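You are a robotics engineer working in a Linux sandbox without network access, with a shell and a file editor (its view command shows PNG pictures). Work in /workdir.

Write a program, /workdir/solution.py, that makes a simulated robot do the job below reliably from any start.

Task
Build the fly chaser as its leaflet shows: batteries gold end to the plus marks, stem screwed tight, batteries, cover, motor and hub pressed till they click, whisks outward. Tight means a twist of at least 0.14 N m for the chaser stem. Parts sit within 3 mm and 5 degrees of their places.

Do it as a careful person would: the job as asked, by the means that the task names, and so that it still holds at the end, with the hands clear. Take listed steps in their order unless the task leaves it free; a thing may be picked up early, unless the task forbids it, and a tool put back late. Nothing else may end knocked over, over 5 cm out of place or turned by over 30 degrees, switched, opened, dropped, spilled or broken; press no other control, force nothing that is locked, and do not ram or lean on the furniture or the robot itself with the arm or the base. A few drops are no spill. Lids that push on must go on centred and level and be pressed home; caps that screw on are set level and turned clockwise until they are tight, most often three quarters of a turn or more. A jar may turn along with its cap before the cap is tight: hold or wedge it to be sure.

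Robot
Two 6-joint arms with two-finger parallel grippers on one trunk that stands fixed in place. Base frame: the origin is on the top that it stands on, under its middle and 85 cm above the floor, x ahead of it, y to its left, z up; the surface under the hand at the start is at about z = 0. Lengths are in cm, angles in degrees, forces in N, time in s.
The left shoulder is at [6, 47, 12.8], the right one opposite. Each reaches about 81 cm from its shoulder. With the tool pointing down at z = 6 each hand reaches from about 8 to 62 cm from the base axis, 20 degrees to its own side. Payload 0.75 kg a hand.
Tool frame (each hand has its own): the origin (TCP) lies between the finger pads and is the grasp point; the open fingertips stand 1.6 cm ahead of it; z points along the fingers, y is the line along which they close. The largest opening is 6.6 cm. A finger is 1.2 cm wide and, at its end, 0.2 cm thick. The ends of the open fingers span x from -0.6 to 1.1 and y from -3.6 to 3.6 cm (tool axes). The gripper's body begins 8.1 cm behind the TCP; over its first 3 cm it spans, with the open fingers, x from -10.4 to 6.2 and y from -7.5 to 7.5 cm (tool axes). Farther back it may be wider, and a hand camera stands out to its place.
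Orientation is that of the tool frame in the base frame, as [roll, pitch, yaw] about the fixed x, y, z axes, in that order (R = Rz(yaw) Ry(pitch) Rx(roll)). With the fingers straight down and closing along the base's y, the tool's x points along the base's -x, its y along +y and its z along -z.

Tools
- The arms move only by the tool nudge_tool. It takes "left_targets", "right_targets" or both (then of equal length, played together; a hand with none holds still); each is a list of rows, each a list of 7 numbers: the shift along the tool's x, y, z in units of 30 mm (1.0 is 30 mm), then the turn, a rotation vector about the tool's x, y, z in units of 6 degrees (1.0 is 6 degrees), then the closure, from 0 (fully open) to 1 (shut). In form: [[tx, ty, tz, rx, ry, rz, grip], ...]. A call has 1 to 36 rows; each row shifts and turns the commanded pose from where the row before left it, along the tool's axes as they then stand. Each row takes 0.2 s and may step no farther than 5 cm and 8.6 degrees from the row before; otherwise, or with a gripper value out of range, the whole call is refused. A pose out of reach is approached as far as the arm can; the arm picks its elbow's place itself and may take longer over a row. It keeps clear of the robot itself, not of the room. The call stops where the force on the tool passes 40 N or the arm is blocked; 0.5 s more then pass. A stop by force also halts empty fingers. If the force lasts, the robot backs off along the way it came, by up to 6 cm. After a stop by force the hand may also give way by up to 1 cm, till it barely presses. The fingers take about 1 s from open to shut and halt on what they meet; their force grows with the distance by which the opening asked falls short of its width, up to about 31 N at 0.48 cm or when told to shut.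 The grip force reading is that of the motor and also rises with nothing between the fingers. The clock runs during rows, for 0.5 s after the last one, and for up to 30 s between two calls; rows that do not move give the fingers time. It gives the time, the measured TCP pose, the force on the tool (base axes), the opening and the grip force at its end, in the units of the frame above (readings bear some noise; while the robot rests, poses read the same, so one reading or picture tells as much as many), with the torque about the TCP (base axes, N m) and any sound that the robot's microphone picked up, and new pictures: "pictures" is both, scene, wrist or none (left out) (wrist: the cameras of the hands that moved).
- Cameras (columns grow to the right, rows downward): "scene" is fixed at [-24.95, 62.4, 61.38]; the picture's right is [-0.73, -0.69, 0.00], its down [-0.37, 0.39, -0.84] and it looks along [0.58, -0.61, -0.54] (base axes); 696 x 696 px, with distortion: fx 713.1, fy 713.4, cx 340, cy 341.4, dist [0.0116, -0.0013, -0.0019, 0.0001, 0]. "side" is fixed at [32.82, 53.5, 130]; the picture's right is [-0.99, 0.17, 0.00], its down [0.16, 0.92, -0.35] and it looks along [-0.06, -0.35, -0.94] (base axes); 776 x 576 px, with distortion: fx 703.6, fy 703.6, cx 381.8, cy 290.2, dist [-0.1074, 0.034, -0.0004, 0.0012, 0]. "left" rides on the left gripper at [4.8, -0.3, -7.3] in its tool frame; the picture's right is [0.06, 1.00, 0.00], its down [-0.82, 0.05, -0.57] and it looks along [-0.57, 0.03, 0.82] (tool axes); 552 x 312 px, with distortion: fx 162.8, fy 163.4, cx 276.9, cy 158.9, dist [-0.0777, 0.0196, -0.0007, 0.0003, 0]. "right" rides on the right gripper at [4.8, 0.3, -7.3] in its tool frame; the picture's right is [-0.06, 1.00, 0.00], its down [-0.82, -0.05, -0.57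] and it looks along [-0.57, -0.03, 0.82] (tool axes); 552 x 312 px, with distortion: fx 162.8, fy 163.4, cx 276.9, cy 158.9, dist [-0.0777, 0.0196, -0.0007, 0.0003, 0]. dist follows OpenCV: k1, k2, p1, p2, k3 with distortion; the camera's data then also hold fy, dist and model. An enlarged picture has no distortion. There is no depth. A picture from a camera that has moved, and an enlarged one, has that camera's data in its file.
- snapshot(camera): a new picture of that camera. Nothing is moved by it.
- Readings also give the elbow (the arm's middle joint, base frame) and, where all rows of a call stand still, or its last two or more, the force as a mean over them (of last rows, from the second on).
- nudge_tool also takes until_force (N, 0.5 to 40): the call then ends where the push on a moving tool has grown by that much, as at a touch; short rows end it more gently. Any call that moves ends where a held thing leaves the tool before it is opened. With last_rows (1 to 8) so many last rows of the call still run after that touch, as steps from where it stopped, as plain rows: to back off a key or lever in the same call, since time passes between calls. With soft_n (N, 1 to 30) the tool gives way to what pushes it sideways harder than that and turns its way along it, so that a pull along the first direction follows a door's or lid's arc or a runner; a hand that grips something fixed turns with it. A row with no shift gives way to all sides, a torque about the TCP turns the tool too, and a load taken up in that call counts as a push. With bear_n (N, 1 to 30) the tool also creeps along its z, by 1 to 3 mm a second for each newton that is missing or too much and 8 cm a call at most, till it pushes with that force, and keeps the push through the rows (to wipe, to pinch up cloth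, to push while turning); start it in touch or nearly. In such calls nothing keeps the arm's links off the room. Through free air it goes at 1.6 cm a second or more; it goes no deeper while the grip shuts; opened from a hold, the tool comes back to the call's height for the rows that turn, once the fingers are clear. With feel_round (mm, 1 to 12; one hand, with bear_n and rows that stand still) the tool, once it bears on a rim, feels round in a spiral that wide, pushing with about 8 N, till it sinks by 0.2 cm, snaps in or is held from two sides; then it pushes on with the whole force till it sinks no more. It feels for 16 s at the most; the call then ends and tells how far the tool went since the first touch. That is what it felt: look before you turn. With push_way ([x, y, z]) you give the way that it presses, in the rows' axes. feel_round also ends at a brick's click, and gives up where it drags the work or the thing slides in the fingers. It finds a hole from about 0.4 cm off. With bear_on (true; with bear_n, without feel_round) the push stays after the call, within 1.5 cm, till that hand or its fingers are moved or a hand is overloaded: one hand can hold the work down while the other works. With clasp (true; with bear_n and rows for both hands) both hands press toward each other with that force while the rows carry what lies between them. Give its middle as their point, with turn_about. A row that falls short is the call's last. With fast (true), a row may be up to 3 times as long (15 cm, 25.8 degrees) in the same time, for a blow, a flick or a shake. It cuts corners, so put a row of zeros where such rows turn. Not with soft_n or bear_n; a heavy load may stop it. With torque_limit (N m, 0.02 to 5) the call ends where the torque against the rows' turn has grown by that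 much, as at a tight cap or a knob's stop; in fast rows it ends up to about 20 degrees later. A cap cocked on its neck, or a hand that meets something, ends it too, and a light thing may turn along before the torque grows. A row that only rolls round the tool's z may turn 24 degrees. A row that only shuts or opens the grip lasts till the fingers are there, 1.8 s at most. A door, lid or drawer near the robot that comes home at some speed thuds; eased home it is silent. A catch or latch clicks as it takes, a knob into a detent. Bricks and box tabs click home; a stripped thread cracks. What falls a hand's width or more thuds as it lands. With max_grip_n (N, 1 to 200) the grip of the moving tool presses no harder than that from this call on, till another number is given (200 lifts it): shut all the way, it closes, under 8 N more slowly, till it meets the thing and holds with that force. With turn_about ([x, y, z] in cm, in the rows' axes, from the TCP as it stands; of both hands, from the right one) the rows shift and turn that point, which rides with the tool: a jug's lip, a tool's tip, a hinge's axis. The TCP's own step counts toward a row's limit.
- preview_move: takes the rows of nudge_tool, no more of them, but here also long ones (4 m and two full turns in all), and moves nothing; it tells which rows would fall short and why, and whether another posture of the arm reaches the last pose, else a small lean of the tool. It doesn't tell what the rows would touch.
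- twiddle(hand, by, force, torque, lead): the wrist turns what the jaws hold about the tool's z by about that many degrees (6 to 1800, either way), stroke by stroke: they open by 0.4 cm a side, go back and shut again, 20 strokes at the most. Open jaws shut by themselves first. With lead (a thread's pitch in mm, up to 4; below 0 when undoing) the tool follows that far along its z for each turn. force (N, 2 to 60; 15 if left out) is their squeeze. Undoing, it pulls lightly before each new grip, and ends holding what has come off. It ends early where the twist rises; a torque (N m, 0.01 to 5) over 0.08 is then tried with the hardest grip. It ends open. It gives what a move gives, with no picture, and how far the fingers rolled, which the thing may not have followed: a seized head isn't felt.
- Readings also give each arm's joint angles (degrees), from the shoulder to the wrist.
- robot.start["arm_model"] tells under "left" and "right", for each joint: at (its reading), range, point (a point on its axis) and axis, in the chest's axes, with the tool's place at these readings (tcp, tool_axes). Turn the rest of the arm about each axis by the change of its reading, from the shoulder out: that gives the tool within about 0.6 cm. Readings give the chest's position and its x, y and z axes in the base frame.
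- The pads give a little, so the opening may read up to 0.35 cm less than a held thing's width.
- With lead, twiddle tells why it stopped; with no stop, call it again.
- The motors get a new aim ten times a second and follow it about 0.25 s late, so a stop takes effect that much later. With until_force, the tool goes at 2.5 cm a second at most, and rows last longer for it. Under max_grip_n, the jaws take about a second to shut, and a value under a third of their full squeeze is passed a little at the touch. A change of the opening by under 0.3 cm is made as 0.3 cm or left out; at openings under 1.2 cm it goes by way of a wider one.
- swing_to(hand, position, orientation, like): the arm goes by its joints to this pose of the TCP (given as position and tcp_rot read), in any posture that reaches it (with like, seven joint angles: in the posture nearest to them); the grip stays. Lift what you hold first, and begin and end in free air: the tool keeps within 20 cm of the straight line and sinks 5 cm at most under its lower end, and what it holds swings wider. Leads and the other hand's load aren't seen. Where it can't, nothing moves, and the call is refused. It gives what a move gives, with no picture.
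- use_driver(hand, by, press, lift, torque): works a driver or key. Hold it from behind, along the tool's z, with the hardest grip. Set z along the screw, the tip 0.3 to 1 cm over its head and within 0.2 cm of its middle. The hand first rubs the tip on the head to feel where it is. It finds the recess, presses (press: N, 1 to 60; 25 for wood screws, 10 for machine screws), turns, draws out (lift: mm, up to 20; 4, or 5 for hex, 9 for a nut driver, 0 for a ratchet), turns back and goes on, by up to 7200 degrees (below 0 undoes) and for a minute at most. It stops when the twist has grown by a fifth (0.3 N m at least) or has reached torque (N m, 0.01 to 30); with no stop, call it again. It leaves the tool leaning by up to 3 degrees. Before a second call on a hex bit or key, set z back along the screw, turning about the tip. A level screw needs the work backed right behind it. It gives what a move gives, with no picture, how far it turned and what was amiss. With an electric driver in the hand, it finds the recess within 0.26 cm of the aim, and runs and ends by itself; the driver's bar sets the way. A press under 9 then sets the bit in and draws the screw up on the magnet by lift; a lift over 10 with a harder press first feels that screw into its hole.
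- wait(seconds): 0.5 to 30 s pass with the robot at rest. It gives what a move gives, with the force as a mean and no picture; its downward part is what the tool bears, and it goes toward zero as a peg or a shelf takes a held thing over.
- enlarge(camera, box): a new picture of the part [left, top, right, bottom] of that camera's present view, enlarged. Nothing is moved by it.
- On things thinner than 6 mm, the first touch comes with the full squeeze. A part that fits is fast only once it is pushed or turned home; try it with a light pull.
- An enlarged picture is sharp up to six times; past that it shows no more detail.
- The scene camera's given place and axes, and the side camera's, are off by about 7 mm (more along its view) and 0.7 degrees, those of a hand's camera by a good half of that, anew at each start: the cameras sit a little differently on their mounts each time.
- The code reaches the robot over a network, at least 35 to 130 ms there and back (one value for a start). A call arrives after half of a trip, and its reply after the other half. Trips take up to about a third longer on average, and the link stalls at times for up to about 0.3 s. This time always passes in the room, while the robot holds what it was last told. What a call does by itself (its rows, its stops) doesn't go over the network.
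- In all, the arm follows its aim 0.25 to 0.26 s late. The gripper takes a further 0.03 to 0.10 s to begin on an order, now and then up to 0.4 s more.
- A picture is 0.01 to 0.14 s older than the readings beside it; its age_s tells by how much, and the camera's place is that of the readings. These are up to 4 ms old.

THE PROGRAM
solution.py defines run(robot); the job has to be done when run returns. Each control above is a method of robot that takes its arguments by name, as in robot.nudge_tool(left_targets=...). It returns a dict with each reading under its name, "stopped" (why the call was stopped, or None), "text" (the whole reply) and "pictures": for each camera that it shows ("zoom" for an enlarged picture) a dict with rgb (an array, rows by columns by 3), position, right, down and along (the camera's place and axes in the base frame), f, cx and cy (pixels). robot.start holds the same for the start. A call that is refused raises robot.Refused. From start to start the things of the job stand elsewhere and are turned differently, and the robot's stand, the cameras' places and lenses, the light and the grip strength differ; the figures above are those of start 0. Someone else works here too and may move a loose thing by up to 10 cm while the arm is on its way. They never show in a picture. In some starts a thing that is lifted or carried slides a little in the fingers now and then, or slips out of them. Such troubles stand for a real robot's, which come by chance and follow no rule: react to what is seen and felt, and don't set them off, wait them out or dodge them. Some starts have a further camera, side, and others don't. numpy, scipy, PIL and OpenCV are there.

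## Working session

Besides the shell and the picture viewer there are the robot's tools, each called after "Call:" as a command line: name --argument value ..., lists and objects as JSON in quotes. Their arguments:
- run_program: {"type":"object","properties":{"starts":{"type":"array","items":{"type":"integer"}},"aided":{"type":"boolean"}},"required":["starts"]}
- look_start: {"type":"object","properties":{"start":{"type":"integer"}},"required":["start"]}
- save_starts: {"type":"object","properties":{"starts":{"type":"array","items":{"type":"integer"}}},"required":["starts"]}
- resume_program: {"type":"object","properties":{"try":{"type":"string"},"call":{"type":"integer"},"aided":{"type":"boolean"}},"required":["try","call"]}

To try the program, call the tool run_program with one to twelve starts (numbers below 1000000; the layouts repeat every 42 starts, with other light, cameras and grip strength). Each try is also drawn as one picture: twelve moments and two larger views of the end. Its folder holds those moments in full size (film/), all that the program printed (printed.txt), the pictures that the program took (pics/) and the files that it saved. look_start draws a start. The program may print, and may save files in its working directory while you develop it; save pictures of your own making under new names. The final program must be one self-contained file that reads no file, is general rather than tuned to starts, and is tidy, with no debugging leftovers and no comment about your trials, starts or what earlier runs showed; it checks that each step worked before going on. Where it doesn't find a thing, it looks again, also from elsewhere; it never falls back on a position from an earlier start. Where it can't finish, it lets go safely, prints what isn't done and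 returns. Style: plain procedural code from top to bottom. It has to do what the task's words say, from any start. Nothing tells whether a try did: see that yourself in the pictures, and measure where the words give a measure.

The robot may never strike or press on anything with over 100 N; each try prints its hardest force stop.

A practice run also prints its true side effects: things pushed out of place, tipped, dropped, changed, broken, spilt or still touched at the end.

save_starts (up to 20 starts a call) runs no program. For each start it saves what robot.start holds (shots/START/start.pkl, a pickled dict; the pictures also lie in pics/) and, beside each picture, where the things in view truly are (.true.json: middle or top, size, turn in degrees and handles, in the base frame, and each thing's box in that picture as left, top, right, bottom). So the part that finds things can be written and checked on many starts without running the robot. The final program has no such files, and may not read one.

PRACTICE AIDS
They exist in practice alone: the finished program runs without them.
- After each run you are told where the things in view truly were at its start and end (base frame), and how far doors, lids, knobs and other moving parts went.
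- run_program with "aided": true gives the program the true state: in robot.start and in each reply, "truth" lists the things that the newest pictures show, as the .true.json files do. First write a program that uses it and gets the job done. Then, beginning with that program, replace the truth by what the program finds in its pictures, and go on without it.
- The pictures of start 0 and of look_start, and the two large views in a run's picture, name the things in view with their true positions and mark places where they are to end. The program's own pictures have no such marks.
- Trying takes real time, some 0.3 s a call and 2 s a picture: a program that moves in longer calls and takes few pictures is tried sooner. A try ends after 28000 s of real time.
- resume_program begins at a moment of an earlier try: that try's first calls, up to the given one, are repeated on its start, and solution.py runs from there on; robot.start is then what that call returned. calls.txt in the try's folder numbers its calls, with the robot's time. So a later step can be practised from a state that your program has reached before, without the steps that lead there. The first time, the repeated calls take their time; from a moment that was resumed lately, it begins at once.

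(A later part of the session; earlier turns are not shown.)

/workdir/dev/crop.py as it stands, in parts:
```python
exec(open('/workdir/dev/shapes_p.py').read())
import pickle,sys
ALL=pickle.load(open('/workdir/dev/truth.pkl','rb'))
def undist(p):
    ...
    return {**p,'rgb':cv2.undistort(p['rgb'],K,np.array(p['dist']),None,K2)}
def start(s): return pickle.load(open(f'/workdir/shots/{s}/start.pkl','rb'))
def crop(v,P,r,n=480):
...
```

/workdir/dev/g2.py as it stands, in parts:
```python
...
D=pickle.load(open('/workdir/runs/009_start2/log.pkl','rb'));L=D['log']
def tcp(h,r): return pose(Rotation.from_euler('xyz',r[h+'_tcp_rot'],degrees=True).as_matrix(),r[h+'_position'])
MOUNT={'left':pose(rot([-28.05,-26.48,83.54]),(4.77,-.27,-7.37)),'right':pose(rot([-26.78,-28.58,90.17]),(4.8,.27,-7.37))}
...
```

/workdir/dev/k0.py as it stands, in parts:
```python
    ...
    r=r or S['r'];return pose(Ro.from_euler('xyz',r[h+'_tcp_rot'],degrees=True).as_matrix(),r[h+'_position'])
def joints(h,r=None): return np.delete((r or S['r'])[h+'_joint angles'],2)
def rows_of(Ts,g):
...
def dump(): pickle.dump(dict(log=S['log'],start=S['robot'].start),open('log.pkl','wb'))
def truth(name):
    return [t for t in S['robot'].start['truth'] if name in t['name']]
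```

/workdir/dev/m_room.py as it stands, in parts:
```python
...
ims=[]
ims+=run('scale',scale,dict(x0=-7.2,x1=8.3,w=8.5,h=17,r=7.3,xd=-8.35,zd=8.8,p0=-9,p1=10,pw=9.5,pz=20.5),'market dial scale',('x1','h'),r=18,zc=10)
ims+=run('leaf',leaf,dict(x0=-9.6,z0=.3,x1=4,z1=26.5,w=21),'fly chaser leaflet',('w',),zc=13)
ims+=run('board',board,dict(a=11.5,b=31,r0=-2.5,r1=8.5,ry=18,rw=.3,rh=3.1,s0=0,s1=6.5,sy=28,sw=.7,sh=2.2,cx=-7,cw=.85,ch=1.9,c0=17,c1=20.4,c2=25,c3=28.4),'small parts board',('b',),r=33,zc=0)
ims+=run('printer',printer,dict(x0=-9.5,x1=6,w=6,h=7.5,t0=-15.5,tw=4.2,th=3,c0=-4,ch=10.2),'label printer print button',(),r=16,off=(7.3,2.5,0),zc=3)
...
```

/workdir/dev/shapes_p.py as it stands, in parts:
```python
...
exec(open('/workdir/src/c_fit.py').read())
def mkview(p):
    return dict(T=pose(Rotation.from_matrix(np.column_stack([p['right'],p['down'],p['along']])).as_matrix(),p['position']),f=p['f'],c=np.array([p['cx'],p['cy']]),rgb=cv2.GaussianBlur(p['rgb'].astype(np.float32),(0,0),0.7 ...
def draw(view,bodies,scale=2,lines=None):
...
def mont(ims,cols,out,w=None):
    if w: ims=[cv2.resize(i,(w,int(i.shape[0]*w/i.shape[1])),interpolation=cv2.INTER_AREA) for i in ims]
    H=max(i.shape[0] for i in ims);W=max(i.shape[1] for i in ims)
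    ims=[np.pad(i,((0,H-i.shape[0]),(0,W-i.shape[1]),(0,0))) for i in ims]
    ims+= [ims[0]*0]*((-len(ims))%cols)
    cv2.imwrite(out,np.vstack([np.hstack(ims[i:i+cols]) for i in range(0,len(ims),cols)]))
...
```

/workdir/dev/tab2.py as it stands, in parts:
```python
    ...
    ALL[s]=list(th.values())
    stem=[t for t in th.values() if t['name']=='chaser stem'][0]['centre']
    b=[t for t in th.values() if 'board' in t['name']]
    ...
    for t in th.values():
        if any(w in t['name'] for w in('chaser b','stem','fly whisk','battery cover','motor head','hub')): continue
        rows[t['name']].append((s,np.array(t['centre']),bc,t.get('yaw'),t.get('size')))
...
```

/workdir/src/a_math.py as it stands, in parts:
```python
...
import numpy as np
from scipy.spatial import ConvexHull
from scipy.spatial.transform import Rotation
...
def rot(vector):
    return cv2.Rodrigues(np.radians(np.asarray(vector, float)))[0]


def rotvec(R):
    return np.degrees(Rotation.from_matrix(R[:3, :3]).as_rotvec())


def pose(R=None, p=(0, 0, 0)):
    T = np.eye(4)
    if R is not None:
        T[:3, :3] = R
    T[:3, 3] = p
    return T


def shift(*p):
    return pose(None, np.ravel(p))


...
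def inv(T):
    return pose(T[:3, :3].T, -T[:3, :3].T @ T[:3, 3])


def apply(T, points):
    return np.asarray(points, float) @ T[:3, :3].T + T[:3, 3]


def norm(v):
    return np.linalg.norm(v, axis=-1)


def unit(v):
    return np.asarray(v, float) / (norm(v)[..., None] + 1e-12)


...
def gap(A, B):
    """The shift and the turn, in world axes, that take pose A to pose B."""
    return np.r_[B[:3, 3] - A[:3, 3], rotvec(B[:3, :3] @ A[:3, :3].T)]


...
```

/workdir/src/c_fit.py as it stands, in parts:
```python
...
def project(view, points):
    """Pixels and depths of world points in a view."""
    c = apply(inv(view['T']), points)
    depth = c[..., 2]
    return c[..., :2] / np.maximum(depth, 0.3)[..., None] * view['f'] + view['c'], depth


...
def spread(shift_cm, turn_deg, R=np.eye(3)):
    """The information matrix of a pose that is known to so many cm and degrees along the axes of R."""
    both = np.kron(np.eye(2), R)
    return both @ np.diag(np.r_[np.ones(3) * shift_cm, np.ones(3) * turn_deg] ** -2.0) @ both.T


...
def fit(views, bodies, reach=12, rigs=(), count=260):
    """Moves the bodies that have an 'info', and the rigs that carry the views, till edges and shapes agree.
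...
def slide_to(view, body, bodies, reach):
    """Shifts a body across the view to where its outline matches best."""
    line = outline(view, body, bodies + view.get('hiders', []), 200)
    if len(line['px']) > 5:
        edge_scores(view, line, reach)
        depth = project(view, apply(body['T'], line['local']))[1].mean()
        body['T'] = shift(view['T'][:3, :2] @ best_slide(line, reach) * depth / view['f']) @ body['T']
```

View /tmp/m.png

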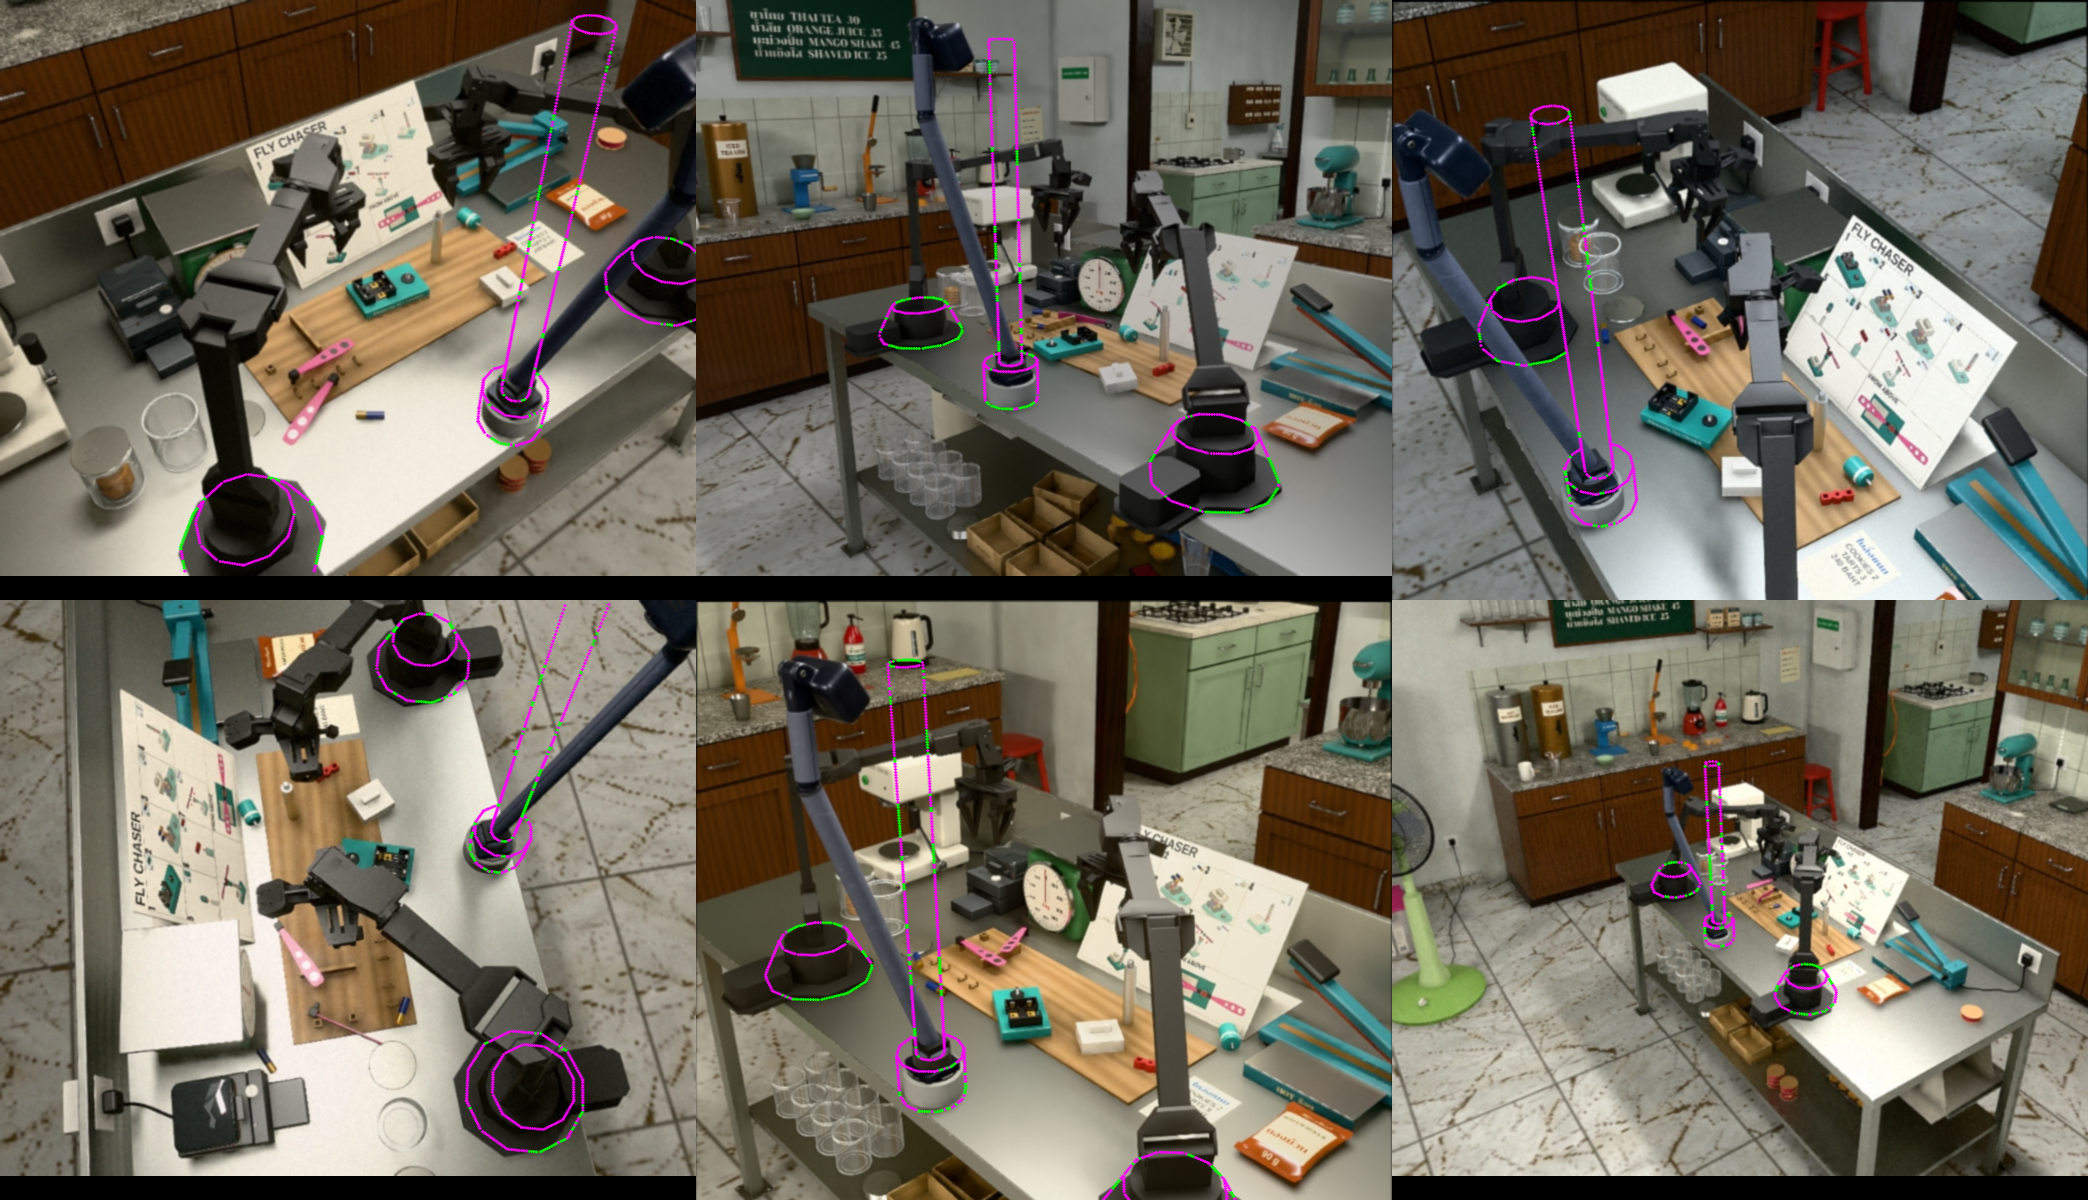

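```bash
cd /workdir && cat > src/b_shapes.py <<'EOF'


# ---------------------------------------------------------------------------
# Shapes: sets of painted convex solids.  Parts are drawn as they sit in the finished chaser.
# ---------------------------------------------------------------------------

NOTHING, HIDDEN, TEAL, RED, PINK, BLUE, GOLD, BLACK, WHITE, WOOD, HOLE, STEEL, GREEN = range(13)
PLAIN = (TEAL, RED, PINK, BLUE, BLACK, GREEN)
BOTH = (-1, 1)


def box(x, y, z, fillet=0.0):
    """The corners of a box; a single number stands for the span from minus it to it."""
    x, y, z = ((-v, v) if np.isscalar(v) else v for v in (x, y, z))
    corners = np.array([(a, b, c) for a in x for b in y for c in z], float)
    if not fillet:
        return corners
    signs = np.sign(corners - corners.mean(0))
    ways = unit([w for w in np.ndindex(3, 3, 3) if max(w) == 2 and sum(w) != 3])
    return (corners[:, None] + fillet * signs[:, None] * (ways - 1)).reshape(-1, 3)


def lathe(profile, at=(0, 0), n=32):
    """The corners of a round solid about z, from pairs of radius and height."""
    a = np.arange(n) * 2 * np.pi / n
    return np.array([(at[0] + r * c, at[1] + r * s, z) for r, z in profile for c, s in zip(np.cos(a), np.sin(a))])


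def along_x(corners):
    return corners[:, [2, 0, 1]]


def make_shape(solids):
    points, edges, sides, planes, balls = [], [], [], [], []
    for paint, corners in solids:
        hull = ConvexHull(corners)
        face, k = np.nonzero(hull.neighbors > np.arange(len(hull.neighbors))[:, None])
        normals = hull.equations[np.c_[face, hull.neighbors[face, k]], :3]
        bent = np.sum(normals[:, 0] * normals[:, 1], 1) < 0.99999
        edges.append(hull.simplices[face[:, None], (k[:, None] + [1, 2]) % 3][bent] + sum(map(len, points)))
        sides.append(normals[bent])
        points.append(corners)
        planes.append(np.unique(hull.equations.round(5), axis=0).astype(np.float32))
        middle = (corners.min(0) + corners.max(0)) / 2
        balls.append([*middle, norm(corners - middle).max()])
    bounds = np.array([(corners.min(0), corners.max(0)) for corners in points], np.float32)
    sides = np.concatenate(sides)
    return dict(points=np.concatenate(points), edges=np.concatenate(edges), sides=sides, planes=planes,
                sharp=np.sum(sides[:, 0] * sides[:, 1], 1) < 0.75, balls=np.array(balls), bounds=bounds,
                paint=np.array([paint for paint, _ in solids]))


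HOLDER_X, CELL_Y, STUD_X, DECK_Z, BOARD_Z = -3.0, 1.61, 4.68, 2.19, 0.8
SOCKET_X = 1.99


def base_solids():
    deck, stud = DECK_Z, (STUD_X, 0)
    solids = [(TEAL, box(7.3, 4.48, (0, deck), 0.26)),
              (BLACK, box((-6.3, 0.3), 2.71, (deck - 0.1, deck + 0.01))),
              (BLACK, lathe([(1.41, deck), (1.41, 2.44), (1.36, 2.49)], stud)),
              (STEEL, lathe([(0.375, 2.49), (0.375, 3.73), (0.275, 3.85)], stud, 16))]
    for j in BOTH:
        y = j * CELL_Y
        solids += [(BLACK, box((HOLDER_X + j * 3.13, HOLDER_X + j * 3.41), 3.0, (deck, 4.2))),
                   (GOLD, box((-2.88, -0.36), (y - 0.675, y + 0.675), (deck, deck + 0.02)))]
        for k in BOTH:
            clip = (HOLDER_X + k * 1.5, HOLDER_X + k * 2.1)
            solids += [(BLACK, box((HOLDER_X + k * 1.22, HOLDER_X + k * 3.41), (j * 2.72, j * 3.0), (deck, 4.2))),
                       (BLACK, box(clip, (y - 0.8, y + 0.8), (deck, deck + 0.37))),
                       (STEEL, box((HOLDER_X + k * 2.67, HOLDER_X + k * 3.1), (y - 0.37, y + 0.37), (deck + 0.3, 3.76)))]
            solids += [(BLACK, box(clip, (y + i * 0.8, y + i * 0.95), (deck, deck + 1.2))) for i in BOTH]
    return solids


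def hub_solids():
    solids = [(RED, lathe([(0.895, 0), (0.895, 1.59)])), (RED, box(2.0, 0.5, (0, 1.589))),
              (HOLE, lathe([(0.36, -0.005), (0.36, 1.595)], n=16))]
    for k in BOTH:
        solids += [(RED, box((k * 1.27, k * 2.7), 0.72, (0, 1.59))),
                   (HOLE, box((k * SOCKET_X - 0.415, k * SOCKET_X + 0.415), 0.415, (0.4, 1.595)))]
    return solids


def whisk_solids():
    rim = [(0.8, 0.51), (9.8, 1.39), (13.27, 1.23), (13.75, 1.03), (13.95, 0.55)]
    return [(BLACK, box(0.8, 0.7, (0, 1.6), 0.12)), (BLACK, box(0.4, 0.4, (-1.21, 0.2), 0.1)),
            (PINK, np.array([(x, k * y, z) for x, y in rim for k in BOTH for z in (0.91, 1.09)]))] + [
        (STEEL, lathe([(r, 1.04), (r, 1.1)], (x, 0), 20)) for x, r in ((6.9, 0.59), (9.41, 0.79), (12.12, 0.89))]


def board_solids():
    solids = [(WOOD, box(11.45, 31, (0, BOARD_Z))), (WOOD, box((-2.2, 8.7), (17.95, 18.55), (BOARD_Z, 3.08)))]
    solids += [(WOOD, box((x - 0.68, x + 0.68), (27.37, 28.73), (BOARD_Z, 2.1))) for x in (0.03, 6.52)]
    for y in CRADLES:
        solids += [(WOOD, box((-8.0, -6.0), (y - 0.2, y + 0.2), (BOARD_Z, 1.1)))]
        solids += [(WOOD, box((-7 + k * 0.8, -7 + k * 1.0), (y - 0.2, y + 0.2), (BOARD_Z, 1.9))) for k in BOTH]
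    return solids


def finger_solids(opening, paint):
    """The two fingers in the tool frame: first their wedges, then their heels."""
    wedge = np.array([(x, y, z) for x, z, ys in ((-0.1, 1.55, (0, 0.08)), (0.93, 1.47, (0, 0.08)),
                                                 (-1.78, -3, (0.46, 1.97)), (1.83, -3, (0.46, 1.97))) for y in ys])
    heel = np.array([(x, y, z) for x, z, out in ((-1.78, -3, 2.0), (1.9, -2.9, 2.3), (2.55, -3.9, 2.6), (2.75, -5, 2.8),
                                                 (1.9, -8, 3.4), (-1.6, -8, 3.2), (-2.7, -5, 2.8)) for y in (0.46, out)])
    return [(tint, (corners + [0, opening / 2, 0]) * [1, k, 1]) for tint, corners in ((paint, wedge), (HIDDEN, heel)) for k in BOTH]


CRADLES = (14.5, 17.5, 22.5, 25.5)
SHAPES = {name: make_shape(solids) for name, solids in dict(
    base=base_solids(),
    battery=[(BLUE, along_x(lathe([(0.64, -2.5), (0.72, -2.42), (0.72, 0.66)], n=24))),
             (GOLD, along_x(lathe([(0.72, 0.66), (0.72, 2.28), (0.64, 2.36)], n=24))),
             (GOLD, along_x(lathe([(0.27, 2.36), (0.27, 2.5)], n=12)))],
    cover=[(WHITE, box(3.75, 3.37, (0, 2.31))), (WHITE, box(2.01, 0.66, (2.0, 3.86), 0.15))],
    stem=[(STEEL, lathe([(1.09, 0), (1.09, 12)])), (STEEL, lathe([(0.595, 12), (0.595, 13.2), (0.45, 13.4)], n=20))],
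    motor=[(TEAL, lathe([(1.63, 0), (1.7, 0.07), (1.7, 2.98)])), (WHITE, lathe([(1.705, 2.98), (1.705, 3.6)])),
           (TEAL, lathe([(1.7, 3.6), (1.7, 4.13), (1.46, 4.48)])), (HOLE, lathe([(0.64, -0.005), (0.64, 1)], n=20)),
           (STEEL, lathe([(0.25, 4.48), (0.25, 5.53), (0.15, 5.68)], n=12))],
    hub=hub_solids(),
    whisk=whisk_solids(),
    board=board_solids(),
    leaflet=[(WHITE, np.array([(x + d, y, z) for x, z in ((-9.6, 0.75), (4.7, 26.5)) for y in (-21, 21) for d in (0, 0.15)]))],
    scale=[(GREEN, box((-6.9, 8.6), 8.25, (0, 17), 1.0)), (STEEL, box((-8.9, 10.0), 9.9, (19.9, 20.3))),
           (WHITE, along_x(lathe([(7.6, -8.3), (7.6, -6.8)], (0, 8.5))))],
    printer=[(BLACK, box((-9.4, 5.7), 5.9, (0, 7.7), 0.3)), (BLACK, box((-15.7, -9.4), 3.95, (0, 3.05), 0.3)),
             (BLACK, box((-3.75, 5.7), 5.9, (7.7, 10.6), 0.6)), (WHITE, lathe([(1, 7.7), (1, 7.95)], (-7.3, -2.5), 12))],
    table=[(HIDDEN, box(150, 150, (-5, 0)))],
    trunk=[(HIDDEN, lathe([(5.6, 0), (5.6, 8)], n=12)),
           (HIDDEN, np.r_[lathe([(3, 8)], n=8), lathe([(3, 60)], (-18, 0), 8)])] + [
        (HIDDEN, lathe(profile, (6, 47 * k), 12)) for k in BOTH for profile in ([(11, 0), (11, 1)], [(7, 0), (7, 8), (5, 16)])],
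).items()}


def make_body(name, T, **more):
    return dict(name=name, shape=SHAPES[name], T=T, **more)
EOF
cat > src/d_arm.py <<'EOF'


# ---------------------------------------------------------------------------
# The arms: kinematics and clearance
# ---------------------------------------------------------------------------

HANDS = ('left', 'right')
OTHER = dict(left='right', right='left')
SHOULDER = dict(left=np.array([6, 47, 12.8]), right=np.array([6, -47, 12.8]))
SIGNS = dict(left=np.array([-1, 1, 1, -1, 1, -1]), right=np.ones(6))
LOWEST, HIGHEST = np.array([-175, -104, 2, -175, -105, -175]), np.array([175, 70, 178, 175, 126, 175])
UPPER_ARM, FOREARM, HAND_LENGTH = np.array([5.955, 0, 30]), 30.0, 19.98
MOUNTS = dict(left=pose(rot([-28.05, -26.48, 83.54]), (4.77, -0.27, -7.37)),
              right=pose(rot([-26.78, -28.58, 90.17]), (4.8, 0.27, -7.37)))
FULL_OPENING = 6.6


def hinge(axis, degrees):
    """Turns about the axis with this number, as a stack of poses."""
    i, j = (axis + 1) % 3, (axis + 2) % 3
    T = np.zeros(np.shape(degrees) + (4, 4)) + np.eye(4)
    T[..., i, i] = T[..., j, j] = np.cos(np.radians(degrees))
    T[..., j, i] = np.sin(np.radians(degrees))
    T[..., i, j] = -T[..., j, i]
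    return T


def links(hand, joints):
    """The poses of upper arm, forearm and tool, for one set of joint angles or many."""
    a = np.moveaxis(joints * SIGNS[hand], -1, 0)
    upper = shift(SHOULDER[hand]) @ hinge(2, a[0]) @ hinge(1, a[1])
    fore = upper @ shift(UPPER_ARM) @ hinge(1, a[2])
    return upper, fore, fore @ shift(FOREARM * Z) @ hinge(2, a[3]) @ hinge(1, a[4]) @ hinge(2, a[5]) @ shift(HAND_LENGTH * Z)


def tool_at(hand, joints):
    return links(hand, joints)[2]


def joints_for(hand, T, near=None):
    """Joint angles for tool poses, with the wrist least twisted or nearest to a posture; nan where out of reach."""
    x, y, z = np.moveaxis(T[..., :3, 3] - HAND_LENGTH * T[..., :3, 2] - SHOULDER[hand], -1, 0)
    upper, kink = norm(UPPER_ARM), np.arctan2(UPPER_ARM[0], UPPER_ARM[2])
    cos = (x ** 2 + y ** 2 + z ** 2 - upper ** 2 - FOREARM ** 2) / (2 * upper * FOREARM)
    bend = np.arccos(np.where(abs(cos) < 1, cos, np.nan))
    lean = np.arctan2(np.hypot(x, y), z) - np.arctan2(FOREARM * np.sin(bend), upper + FOREARM * cos)
    arm = np.degrees([np.arctan2(y, x), lean - kink, bend + kink])
    M = hinge(1, -arm[1] - arm[2]) @ hinge(2, -arm[0]) @ T
    both = [np.stack([*arm, *np.degrees([np.arctan2(k * M[..., 1, 2], k * M[..., 0, 2]), k * np.arccos(M[..., 2, 2].clip(-1, 1)),
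                                         np.arctan2(k * M[..., 2, 1], -k * M[..., 2, 0])])], -1) * SIGNS[hand] for k in BOTH]
    cost = [abs(q[..., 3:4]) if near is None else abs(q - near)[..., 3:5].sum(-1, keepdims=True) for q in both]
    return np.where(cost[0] < cost[1], *both)


def joint_room(joints):
    """Degrees that a posture keeps from the joints' stops and from the straight elbow."""
    room = np.minimum(np.minimum(joints - LOWEST, HIGHEST - joints).min(-1), joints[..., 2] - 22)
    return np.nan_to_num(room, nan=-99)


def ball_row(a, b, radius, count):
    return np.column_stack([np.linspace(a, b, count), np.full(count, radius)])


FINGER_BALLS = np.concatenate([ball_row((x0, y, z), (x1, y, z), r, 4) for x0, x1, y, z, r in (
    (-0.4, 0.85, 0.1, 1.48, 0.1), (-0.4, 0.9, 0.18, 1.0, 0.17), (-0.4, 0.9, 0.3, 0.45, 0.26), (-0.45, 0.9, 0.47, -0.2, 0.36),
    (-0.6, 0.95, 0.7, -1.0, 0.5), (-0.8, 1.05, 0.97, -2.0, 0.65), (-1.1, 1.4, 1.3, -3.2, 0.85), (-1.6, 1.7, 1.6, -4.8, 1.15),
    (-0.7, 0.7, 1.9, -6.8, 1.4))])
HAND_BALLS = np.concatenate([
    ball_row((-1.0, -6.1, -9.3), (-1.0, 6.1, -9.3), 1.7, 7), ball_row((1.0, -6.1, -9.3), (1.0, 6.1, -9.3), 1.7, 7),
    ball_row((0, 0, -12.2), (0, 0, -20), 3.5, 4), ball_row((3.2, 0, -9), (5, 0, -8), 1.3, 2),
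    ball_row((-6.7, -1.2, -12), (-6.7, 1.2, -12), 1.9, 2), ball_row((-8.9, -1.2, -10.8), (-8.9, 1.2, -10.8), 1.9, 2),
    ball_row((-4, 0, -12), (-4, 0, -12), 1.8, 1)])
FOREARM_BALLS = np.concatenate([ball_row((0, 0, 0), (0, 0, 0), 5, 1), ball_row((0, 0, 4), (0, 0, 27), 3.9, 7)])
UPPER_BALLS = ball_row((0, 0, 14), (0, 0, 30), 3.6, 5)
FINGERS = 2 * len(FINGER_BALLS)


def carried(T, balls):
    """Balls, given in the frame of a pose or of a stack of poses, in the world."""
    middles = balls[:, :3] @ np.swapaxes(T[..., :3, :3], -1, -2) + T[..., None, :3, 3]
    return np.concatenate([middles, np.broadcast_to(balls[:, 3:], middles.shape[:-1] + (1,))], -1)


def hand_balls(opening):
    return np.concatenate([(FINGER_BALLS + [0, opening / 2, 0, 0]) * [1, k, 1, 1] for k in BOTH] + [HAND_BALLS])


def arm_balls(hand, joints, tool_balls):
    """Balls that cover an arm, beginning with those that ride on its tool."""
    upper, fore, tool = links(hand, joints)
    return np.concatenate([carried(tool, tool_balls), carried(fore, FOREARM_BALLS), carried(upper, UPPER_BALLS)], -2)


def off_box(points, low, high):
    out = np.maximum(low - points, points - high)
    return norm(np.maximum(out, 0)) + np.minimum(out.max(-1), 0)


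def clearance(balls, bodies, most=4.0):
    """How far each ball is from the bodies, less the leeway that a body asks for."""
    flat = balls.reshape(-1, 4).astype(np.float32)
    room = np.full(len(flat), most, np.float32)
    for body in bodies:
        radii = flat[:, 3] + np.float32(body.get('leeway', 0))
        if 'balls' in body:
            local, middles = flat[:, :3], body['balls'][:, :3]
            rows = np.flatnonzero(off_box(local, middles.min(0) - 5, middles.max(0) + 5) - radii < room)
            apart = cdist(local[rows], middles) - body['balls'][:, 3]
            room[rows] = np.minimum(room[rows], apart.min(1) - radii[rows])
            continue
        bounds = body['shape']['bounds']
        local = apply(inv(body['T']), flat[:, :3]).astype(np.float32)
        near = np.flatnonzero(off_box(local, bounds[:, 0].min(0), bounds[:, 1].max(0)) - radii < room)
        for (low, high), planes in zip(bounds, body['shape']['planes']) if len(near) else ():
            apart = off_box(local[near], low, high) - radii[near]
            close = apart < room[near]
            rows = near[close]
            outside = (local[rows] @ planes[:, :3].T + planes[:, 3]).max(1) - radii[rows]
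            room[rows] = np.minimum(room[rows], np.maximum(apart[close], outside))
    return room.reshape(balls.shape[:-1])
EOF
sed -i 's/^from scipy.spatial import ConvexHull/from scipy.spatial import ConvexHull\nfrom scipy.spatial.distance import cdist/' src/a_math.py
cat > dev/lib.py <<'EOF'
"""dev helpers: loads the src modules"""
import glob,pickle,json,time,sys,os
for _f in sorted(glob.glob('/workdir/src/*.py')): exec(compile(open(_f).read(),_f,'exec'))
np.set_printoptions(precision=2,suppress=True,linewidth=200)
_s=open('/workdir/dev/shapes_p.py').read()
exec(_s[_s.index('def mkview'):])
ALL=pickle.load(open('/workdir/dev/truth.pkl','rb'))
def undist(p):
    K=np.array([[p['f'],0,p['cx']],[0,p['fy'],p['cy']],[0,0,1]]);K2=K.copy();K2[1,1]=p['f']
    return {**p,'rgb':cv2.undistort(p['rgb'],K,np.array(p['dist']),None,K2)}
def start(s): return pickle.load(open(f'/workdir/shots/{s}/start.pkl','rb'))
def crop(v,P,r,n=480):
    px,d=project(v,P);k=n/2/(r*v['f']/d)
    M=np.array([[k,0,n/2-k*px[0]],[0,k,n/2-k*px[1]]])
    return dict(v,rgb=cv2.warpAffine(v['rgb'],M,(n,n),flags=cv2.INTER_CUBIC),f=v['f']*k,c=v['c']*k+M[:,2])
def rd_tool(h,r): return pose(Rotation.from_euler('xyz',r[h+'_tcp_rot'],degrees=True).as_matrix(),r[h+'_position'])
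def rd_q(h,r): return np.delete(r[h+'_joint angles'],2)
def tr(things,name): return [t for t in things if t['name']==name]
def room_from_truth(th):
    B=[make_body('table',np.eye(4)),make_body('trunk',np.eye(4))]
    for n,k in(('board','small parts board'),('leaflet','fly chaser leaflet'),('scale','market dial scale')):
        for t in tr(th,k):B.append(make_body(n,pose(rot((t['yaw']+90)*Z),[*t['centre'][:2],0])))
    B.append(make_body('printer',B[2]['T']@shift(26.1,41,0)))
    for t in tr(th,'chaser stem'):B.append(make_body('stem',shift(*t['centre'][:2],.8)))
    for t in tr(th,'fly chaser base'):B.append(make_body('base',pose(rot(t['yaw']*Z),[*t['centre'][:2],.8])))
    for t in tr(th,'battery cover'):B.append(make_body('cover',pose(rot(t['yaw']*Z),[*t['centre'][:2],.8])))
    return B
EOF
cat > dev/t1.py <<'EOF'
exec(open('/workdir/dev/lib.py').read())
rng=np.random.default_rng(0)
for h in HANDS:
    q=rng.uniform([-80,-30,30,-80,-90,-170],[80,60,150,80,110,170],(2000,6));t=time.time();T=tool_at(h,q);q2=joints_for(h,T);print(np.percentile(abs(q-q2).max(1),[50,90,99]),time.time()-t)
    st=start(3);print(gap(tool_at(h,rd_q(h,st)),rd_tool(h,st)))
B=room_from_truth(ALL[24]);t=time.time();c=clearance(arm_balls('left',q,hand_balls(3)),B);print(c.shape,time.time()-t)
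# cradles
L=pickle.load(open('/workdir/runs/007_start2/log.pkl','rb'))['log']+[]
ims=[]
L2=pickle.load(open('/workdir/runs/008_start40/log.pkl','rb'))['log']
def board(p):
    g=type('P',(),p)
    s=[(WOOD,box(11.45,31,(0,.8))),(WOOD,box((g.r0,g.r1),(g.ry-g.rw,g.ry+g.rw),(.8,g.rh)))]
    s+=[(WOOD,box((x-g.sw,x+g.sw),(g.sy-g.sw,g.sy+g.sw),(.8,g.sh))) for x in(g.s0,g.s1)]
    s+=[(WOOD,box((g.cx+k*g.cw,g.cx+k*(g.cw+.2)),(y-g.ct,y+g.ct),(.8,g.ch))) for y in(g.c0,g.c1,g.c2,g.c3) for k in(-1,1)]
    s+=[(WOOD,box((g.cx-g.cw,g.cx+g.cw),(y-g.ct,y+g.ct),(.8,g.cb))) for y in(g.c0,g.c1,g.c2,g.c3)]
    return s
par=dict(r0=-2.2,r1=8.7,ry=18.25,rw=.3,rh=3.08,s0=0.03,s1=6.52,sy=28.05,sw=.68,sh=2.1,cx=-7,cw=.8,ch=1.9,ct=.2,cb=1.1,c0=14.4,c1=18,c2=23.4,c3=27)
import cv2
for f,T in[('/workdir/runs/004_start2/pics/002_zoom',shift(32.1,16,0)),('/workdir/runs/004_start2/pics/011_zoom',shift(32.1,16,0)),('/workdir/runs/004_start2/pics/003_zoom',shift(32.1,16,0)),('/workdir/runs/004_start2/pics/012_zoom',shift(32.1,16,0))]:
    p=json.load(open(f+'.json'));p['rgb']=cv2.imread(f+'.png')[...,::-1];v=mkview(p)
    b=dict(shape=make_shape(board(par)),T=T,info=spread(1.5,1));slide_to(v,b,[b],50);fit([v],[b],16);ims.append(draw(v,[b],1))
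mont(ims,2,'/tmp/m.png')
EOF
python3 dev/t1.py
```

```text
[0. 0. 0.] 0.004351377487182617
[ 0.02 -0.01  0.    0.06 -0.03 -0.01]
[0. 0. 0.] 0.004174470901489258
[-0.    0.03  0.01 -0.   -0.07 -0.03]
(2000, 110) 0.327517032623291
```

View /tmp/m.png

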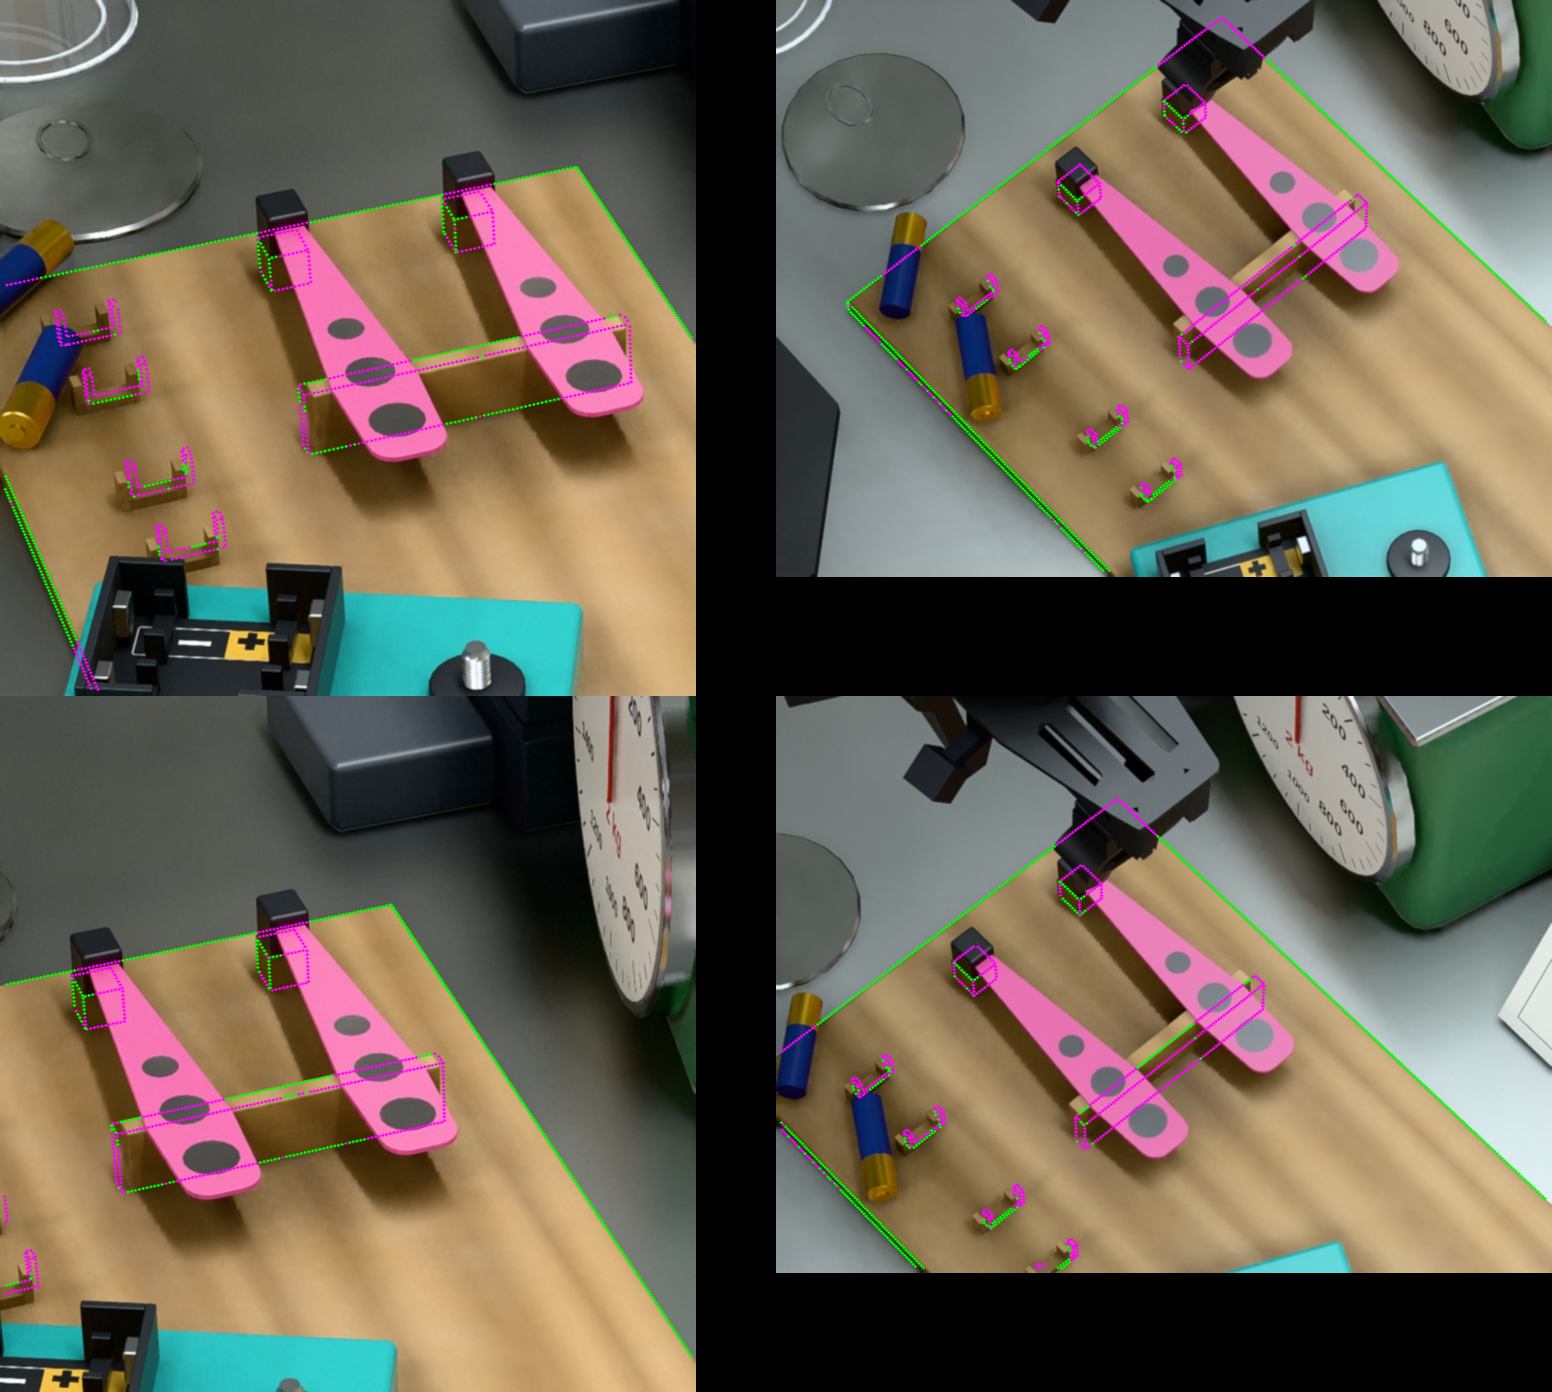

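```bash
cd /workdir && sed -i 's/^CRADLES = .*/CRADLES = (14.3, 17.9, 23.3, 26.9)/; s/(17.95, 18.55)/(18.15, 18.85)/; s/box((-8.0, -6.0), (y - 0.2/box((-8.35, -6.35), (y - 0.2/; s/box((-7 + k \* 0.8, -7 + k \* 1.0)/box((-7.35 + k * 0.75, -7.35 + k * 1.0)/' src/b_shapes.py && cat > solution.py <<'EOF'
exec(open('/workdir/dev/lib.py').read())
R={};LOG=[]
def rec(r,h,cmd,kind,pic=None):
    if 'left_position' in r:R['r']=r
    LOG.append(dict(h=h,cmd=cmd,kind=kind,pic=pic,r={k:v for k,v in R['r'].items() if k not in('text','pictures','truth')}))
def sw(robot,h,q):
    q0=rd_q(h,R['r']);n=int(norm(tool_at(h,q)[:3,3]-tool_at(h,q0)[:3,3])/18+abs(q-q0)[:5].max()/70)+1
    for k in range(1,n+1):
        qq=q0+(q-q0)*k/n;T=tool_at(h,qq)
        r=robot.swing_to(hand=h,position=T[:3,3].tolist(),orientation=Rotation.from_matrix(T[:3,:3]).as_euler('xyz',degrees=True).tolist(),like=np.insert(qq,2,0).tolist())
        rec(r,h,qq,'swing')
        if r['stopped']:print(r['stopped'])
def run(robot):
    R['r']=robot.start;rng=np.random.default_rng(1);B=room_from_truth(robot.start['truth'])
    base=[b for b in B if b['name']=='base'][0];P=apply(base['T'],[0,0,2.5])
    park={h:joints_for(h,pose(rot(180*Y),(24,k*40,28))) for h,k in(('left',1),('right',-1))}
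    for h in HANDS:sw(robot,h,park[h])
    for h in HANDS:
        obs=B+[dict(balls=arm_balls(OTHER[h],park[OTHER[h]],hand_balls(6.6)))]
        rec(robot.start,h,None,'finger',robot.enlarge(camera=h,box=[152,88,402,230])['pictures']['zoom']);R['r']=LOG[-2]['r']
        n=0
        for it in range(20000):
            tilt=rng.uniform(0,1)**1.5*80;az=rng.uniform(0,360)
            Rt=rot(tilt*np.array([np.cos(np.radians(az)),np.sin(np.radians(az)),0]))@rot(rng.uniform(0,360)*Z)@rot(180*Y)
            d=rng.uniform(16,36);C=MOUNTS[h];ray=unit(C[:3,:3]@[rng.uniform(-.5,.5),rng.uniform(-.6,-.42),1])
            T=pose(Rt,P-Rt@(C[:3,3]+d*ray));q=joints_for(h,T)
            if joint_room(q)<6:continue
            q0=rd_q(h,R['r'])
            if clearance(arm_balls(h,np.linspace(q0,q,25),hand_balls(6.6)),obs).min()<3:continue
            try: sw(robot,h,q)
            except robot.Refused as e:print('refused',e,q0,q);continue
            v=dict(T=rd_tool(h,R['r'])@C,f=163,c=np.array([276.9,158.9]));px,dd=project(v,P);w=max(46,min(200,163*15/dd))
            u=np.clip(px,[w,w*.565],[552-w,312-w*.565])
            rec({},h,q,'pic',robot.enlarge(camera=h,box=[int(a) for a in(u[0]-w,u[1]-w*.565,u[0]+w,u[1]+w*.565)])['pictures']['zoom'])
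            n+=1
            if n%9==0:
                for k in range(10):
                    qq=q+rng.normal(0,.7,6);A=tool_at(h,LOG[-1]['cmd']);D=inv(A)@tool_at(h,qq)
                    rec(robot.nudge_tool(**{h+'_targets':[[*map(float,D[:3,3]/3),*map(float,rotvec(D)/6),0]]},pictures='none'),h,qq,'row')
                    if k in(3,6,9):rec({},h,qq,'pic',robot.enlarge(camera=h,box=[int(a) for a in(u[0]-w,u[1]-w*.565,u[0]+w,u[1]+w*.565)])['pictures']['zoom'])
            if n>=45:break
        for it in range(2000):
            q0=rd_q(h,R['r']);mid=q0 if it==0 else (q0+park[h])/2+rng.normal(0,15,6)
            if joint_room(mid)>5 and clearance(arm_balls(h,np.r_[np.linspace(q0,mid,20),np.linspace(mid,park[h],20)],hand_balls(6.6)),obs).min()>2:break
        sw(robot,h,mid);sw(robot,h,park[h])
    pickle.dump(dict(log=LOG,start=robot.start),open('log.pkl','wb'))
EOF
```

```text
(no output)
```

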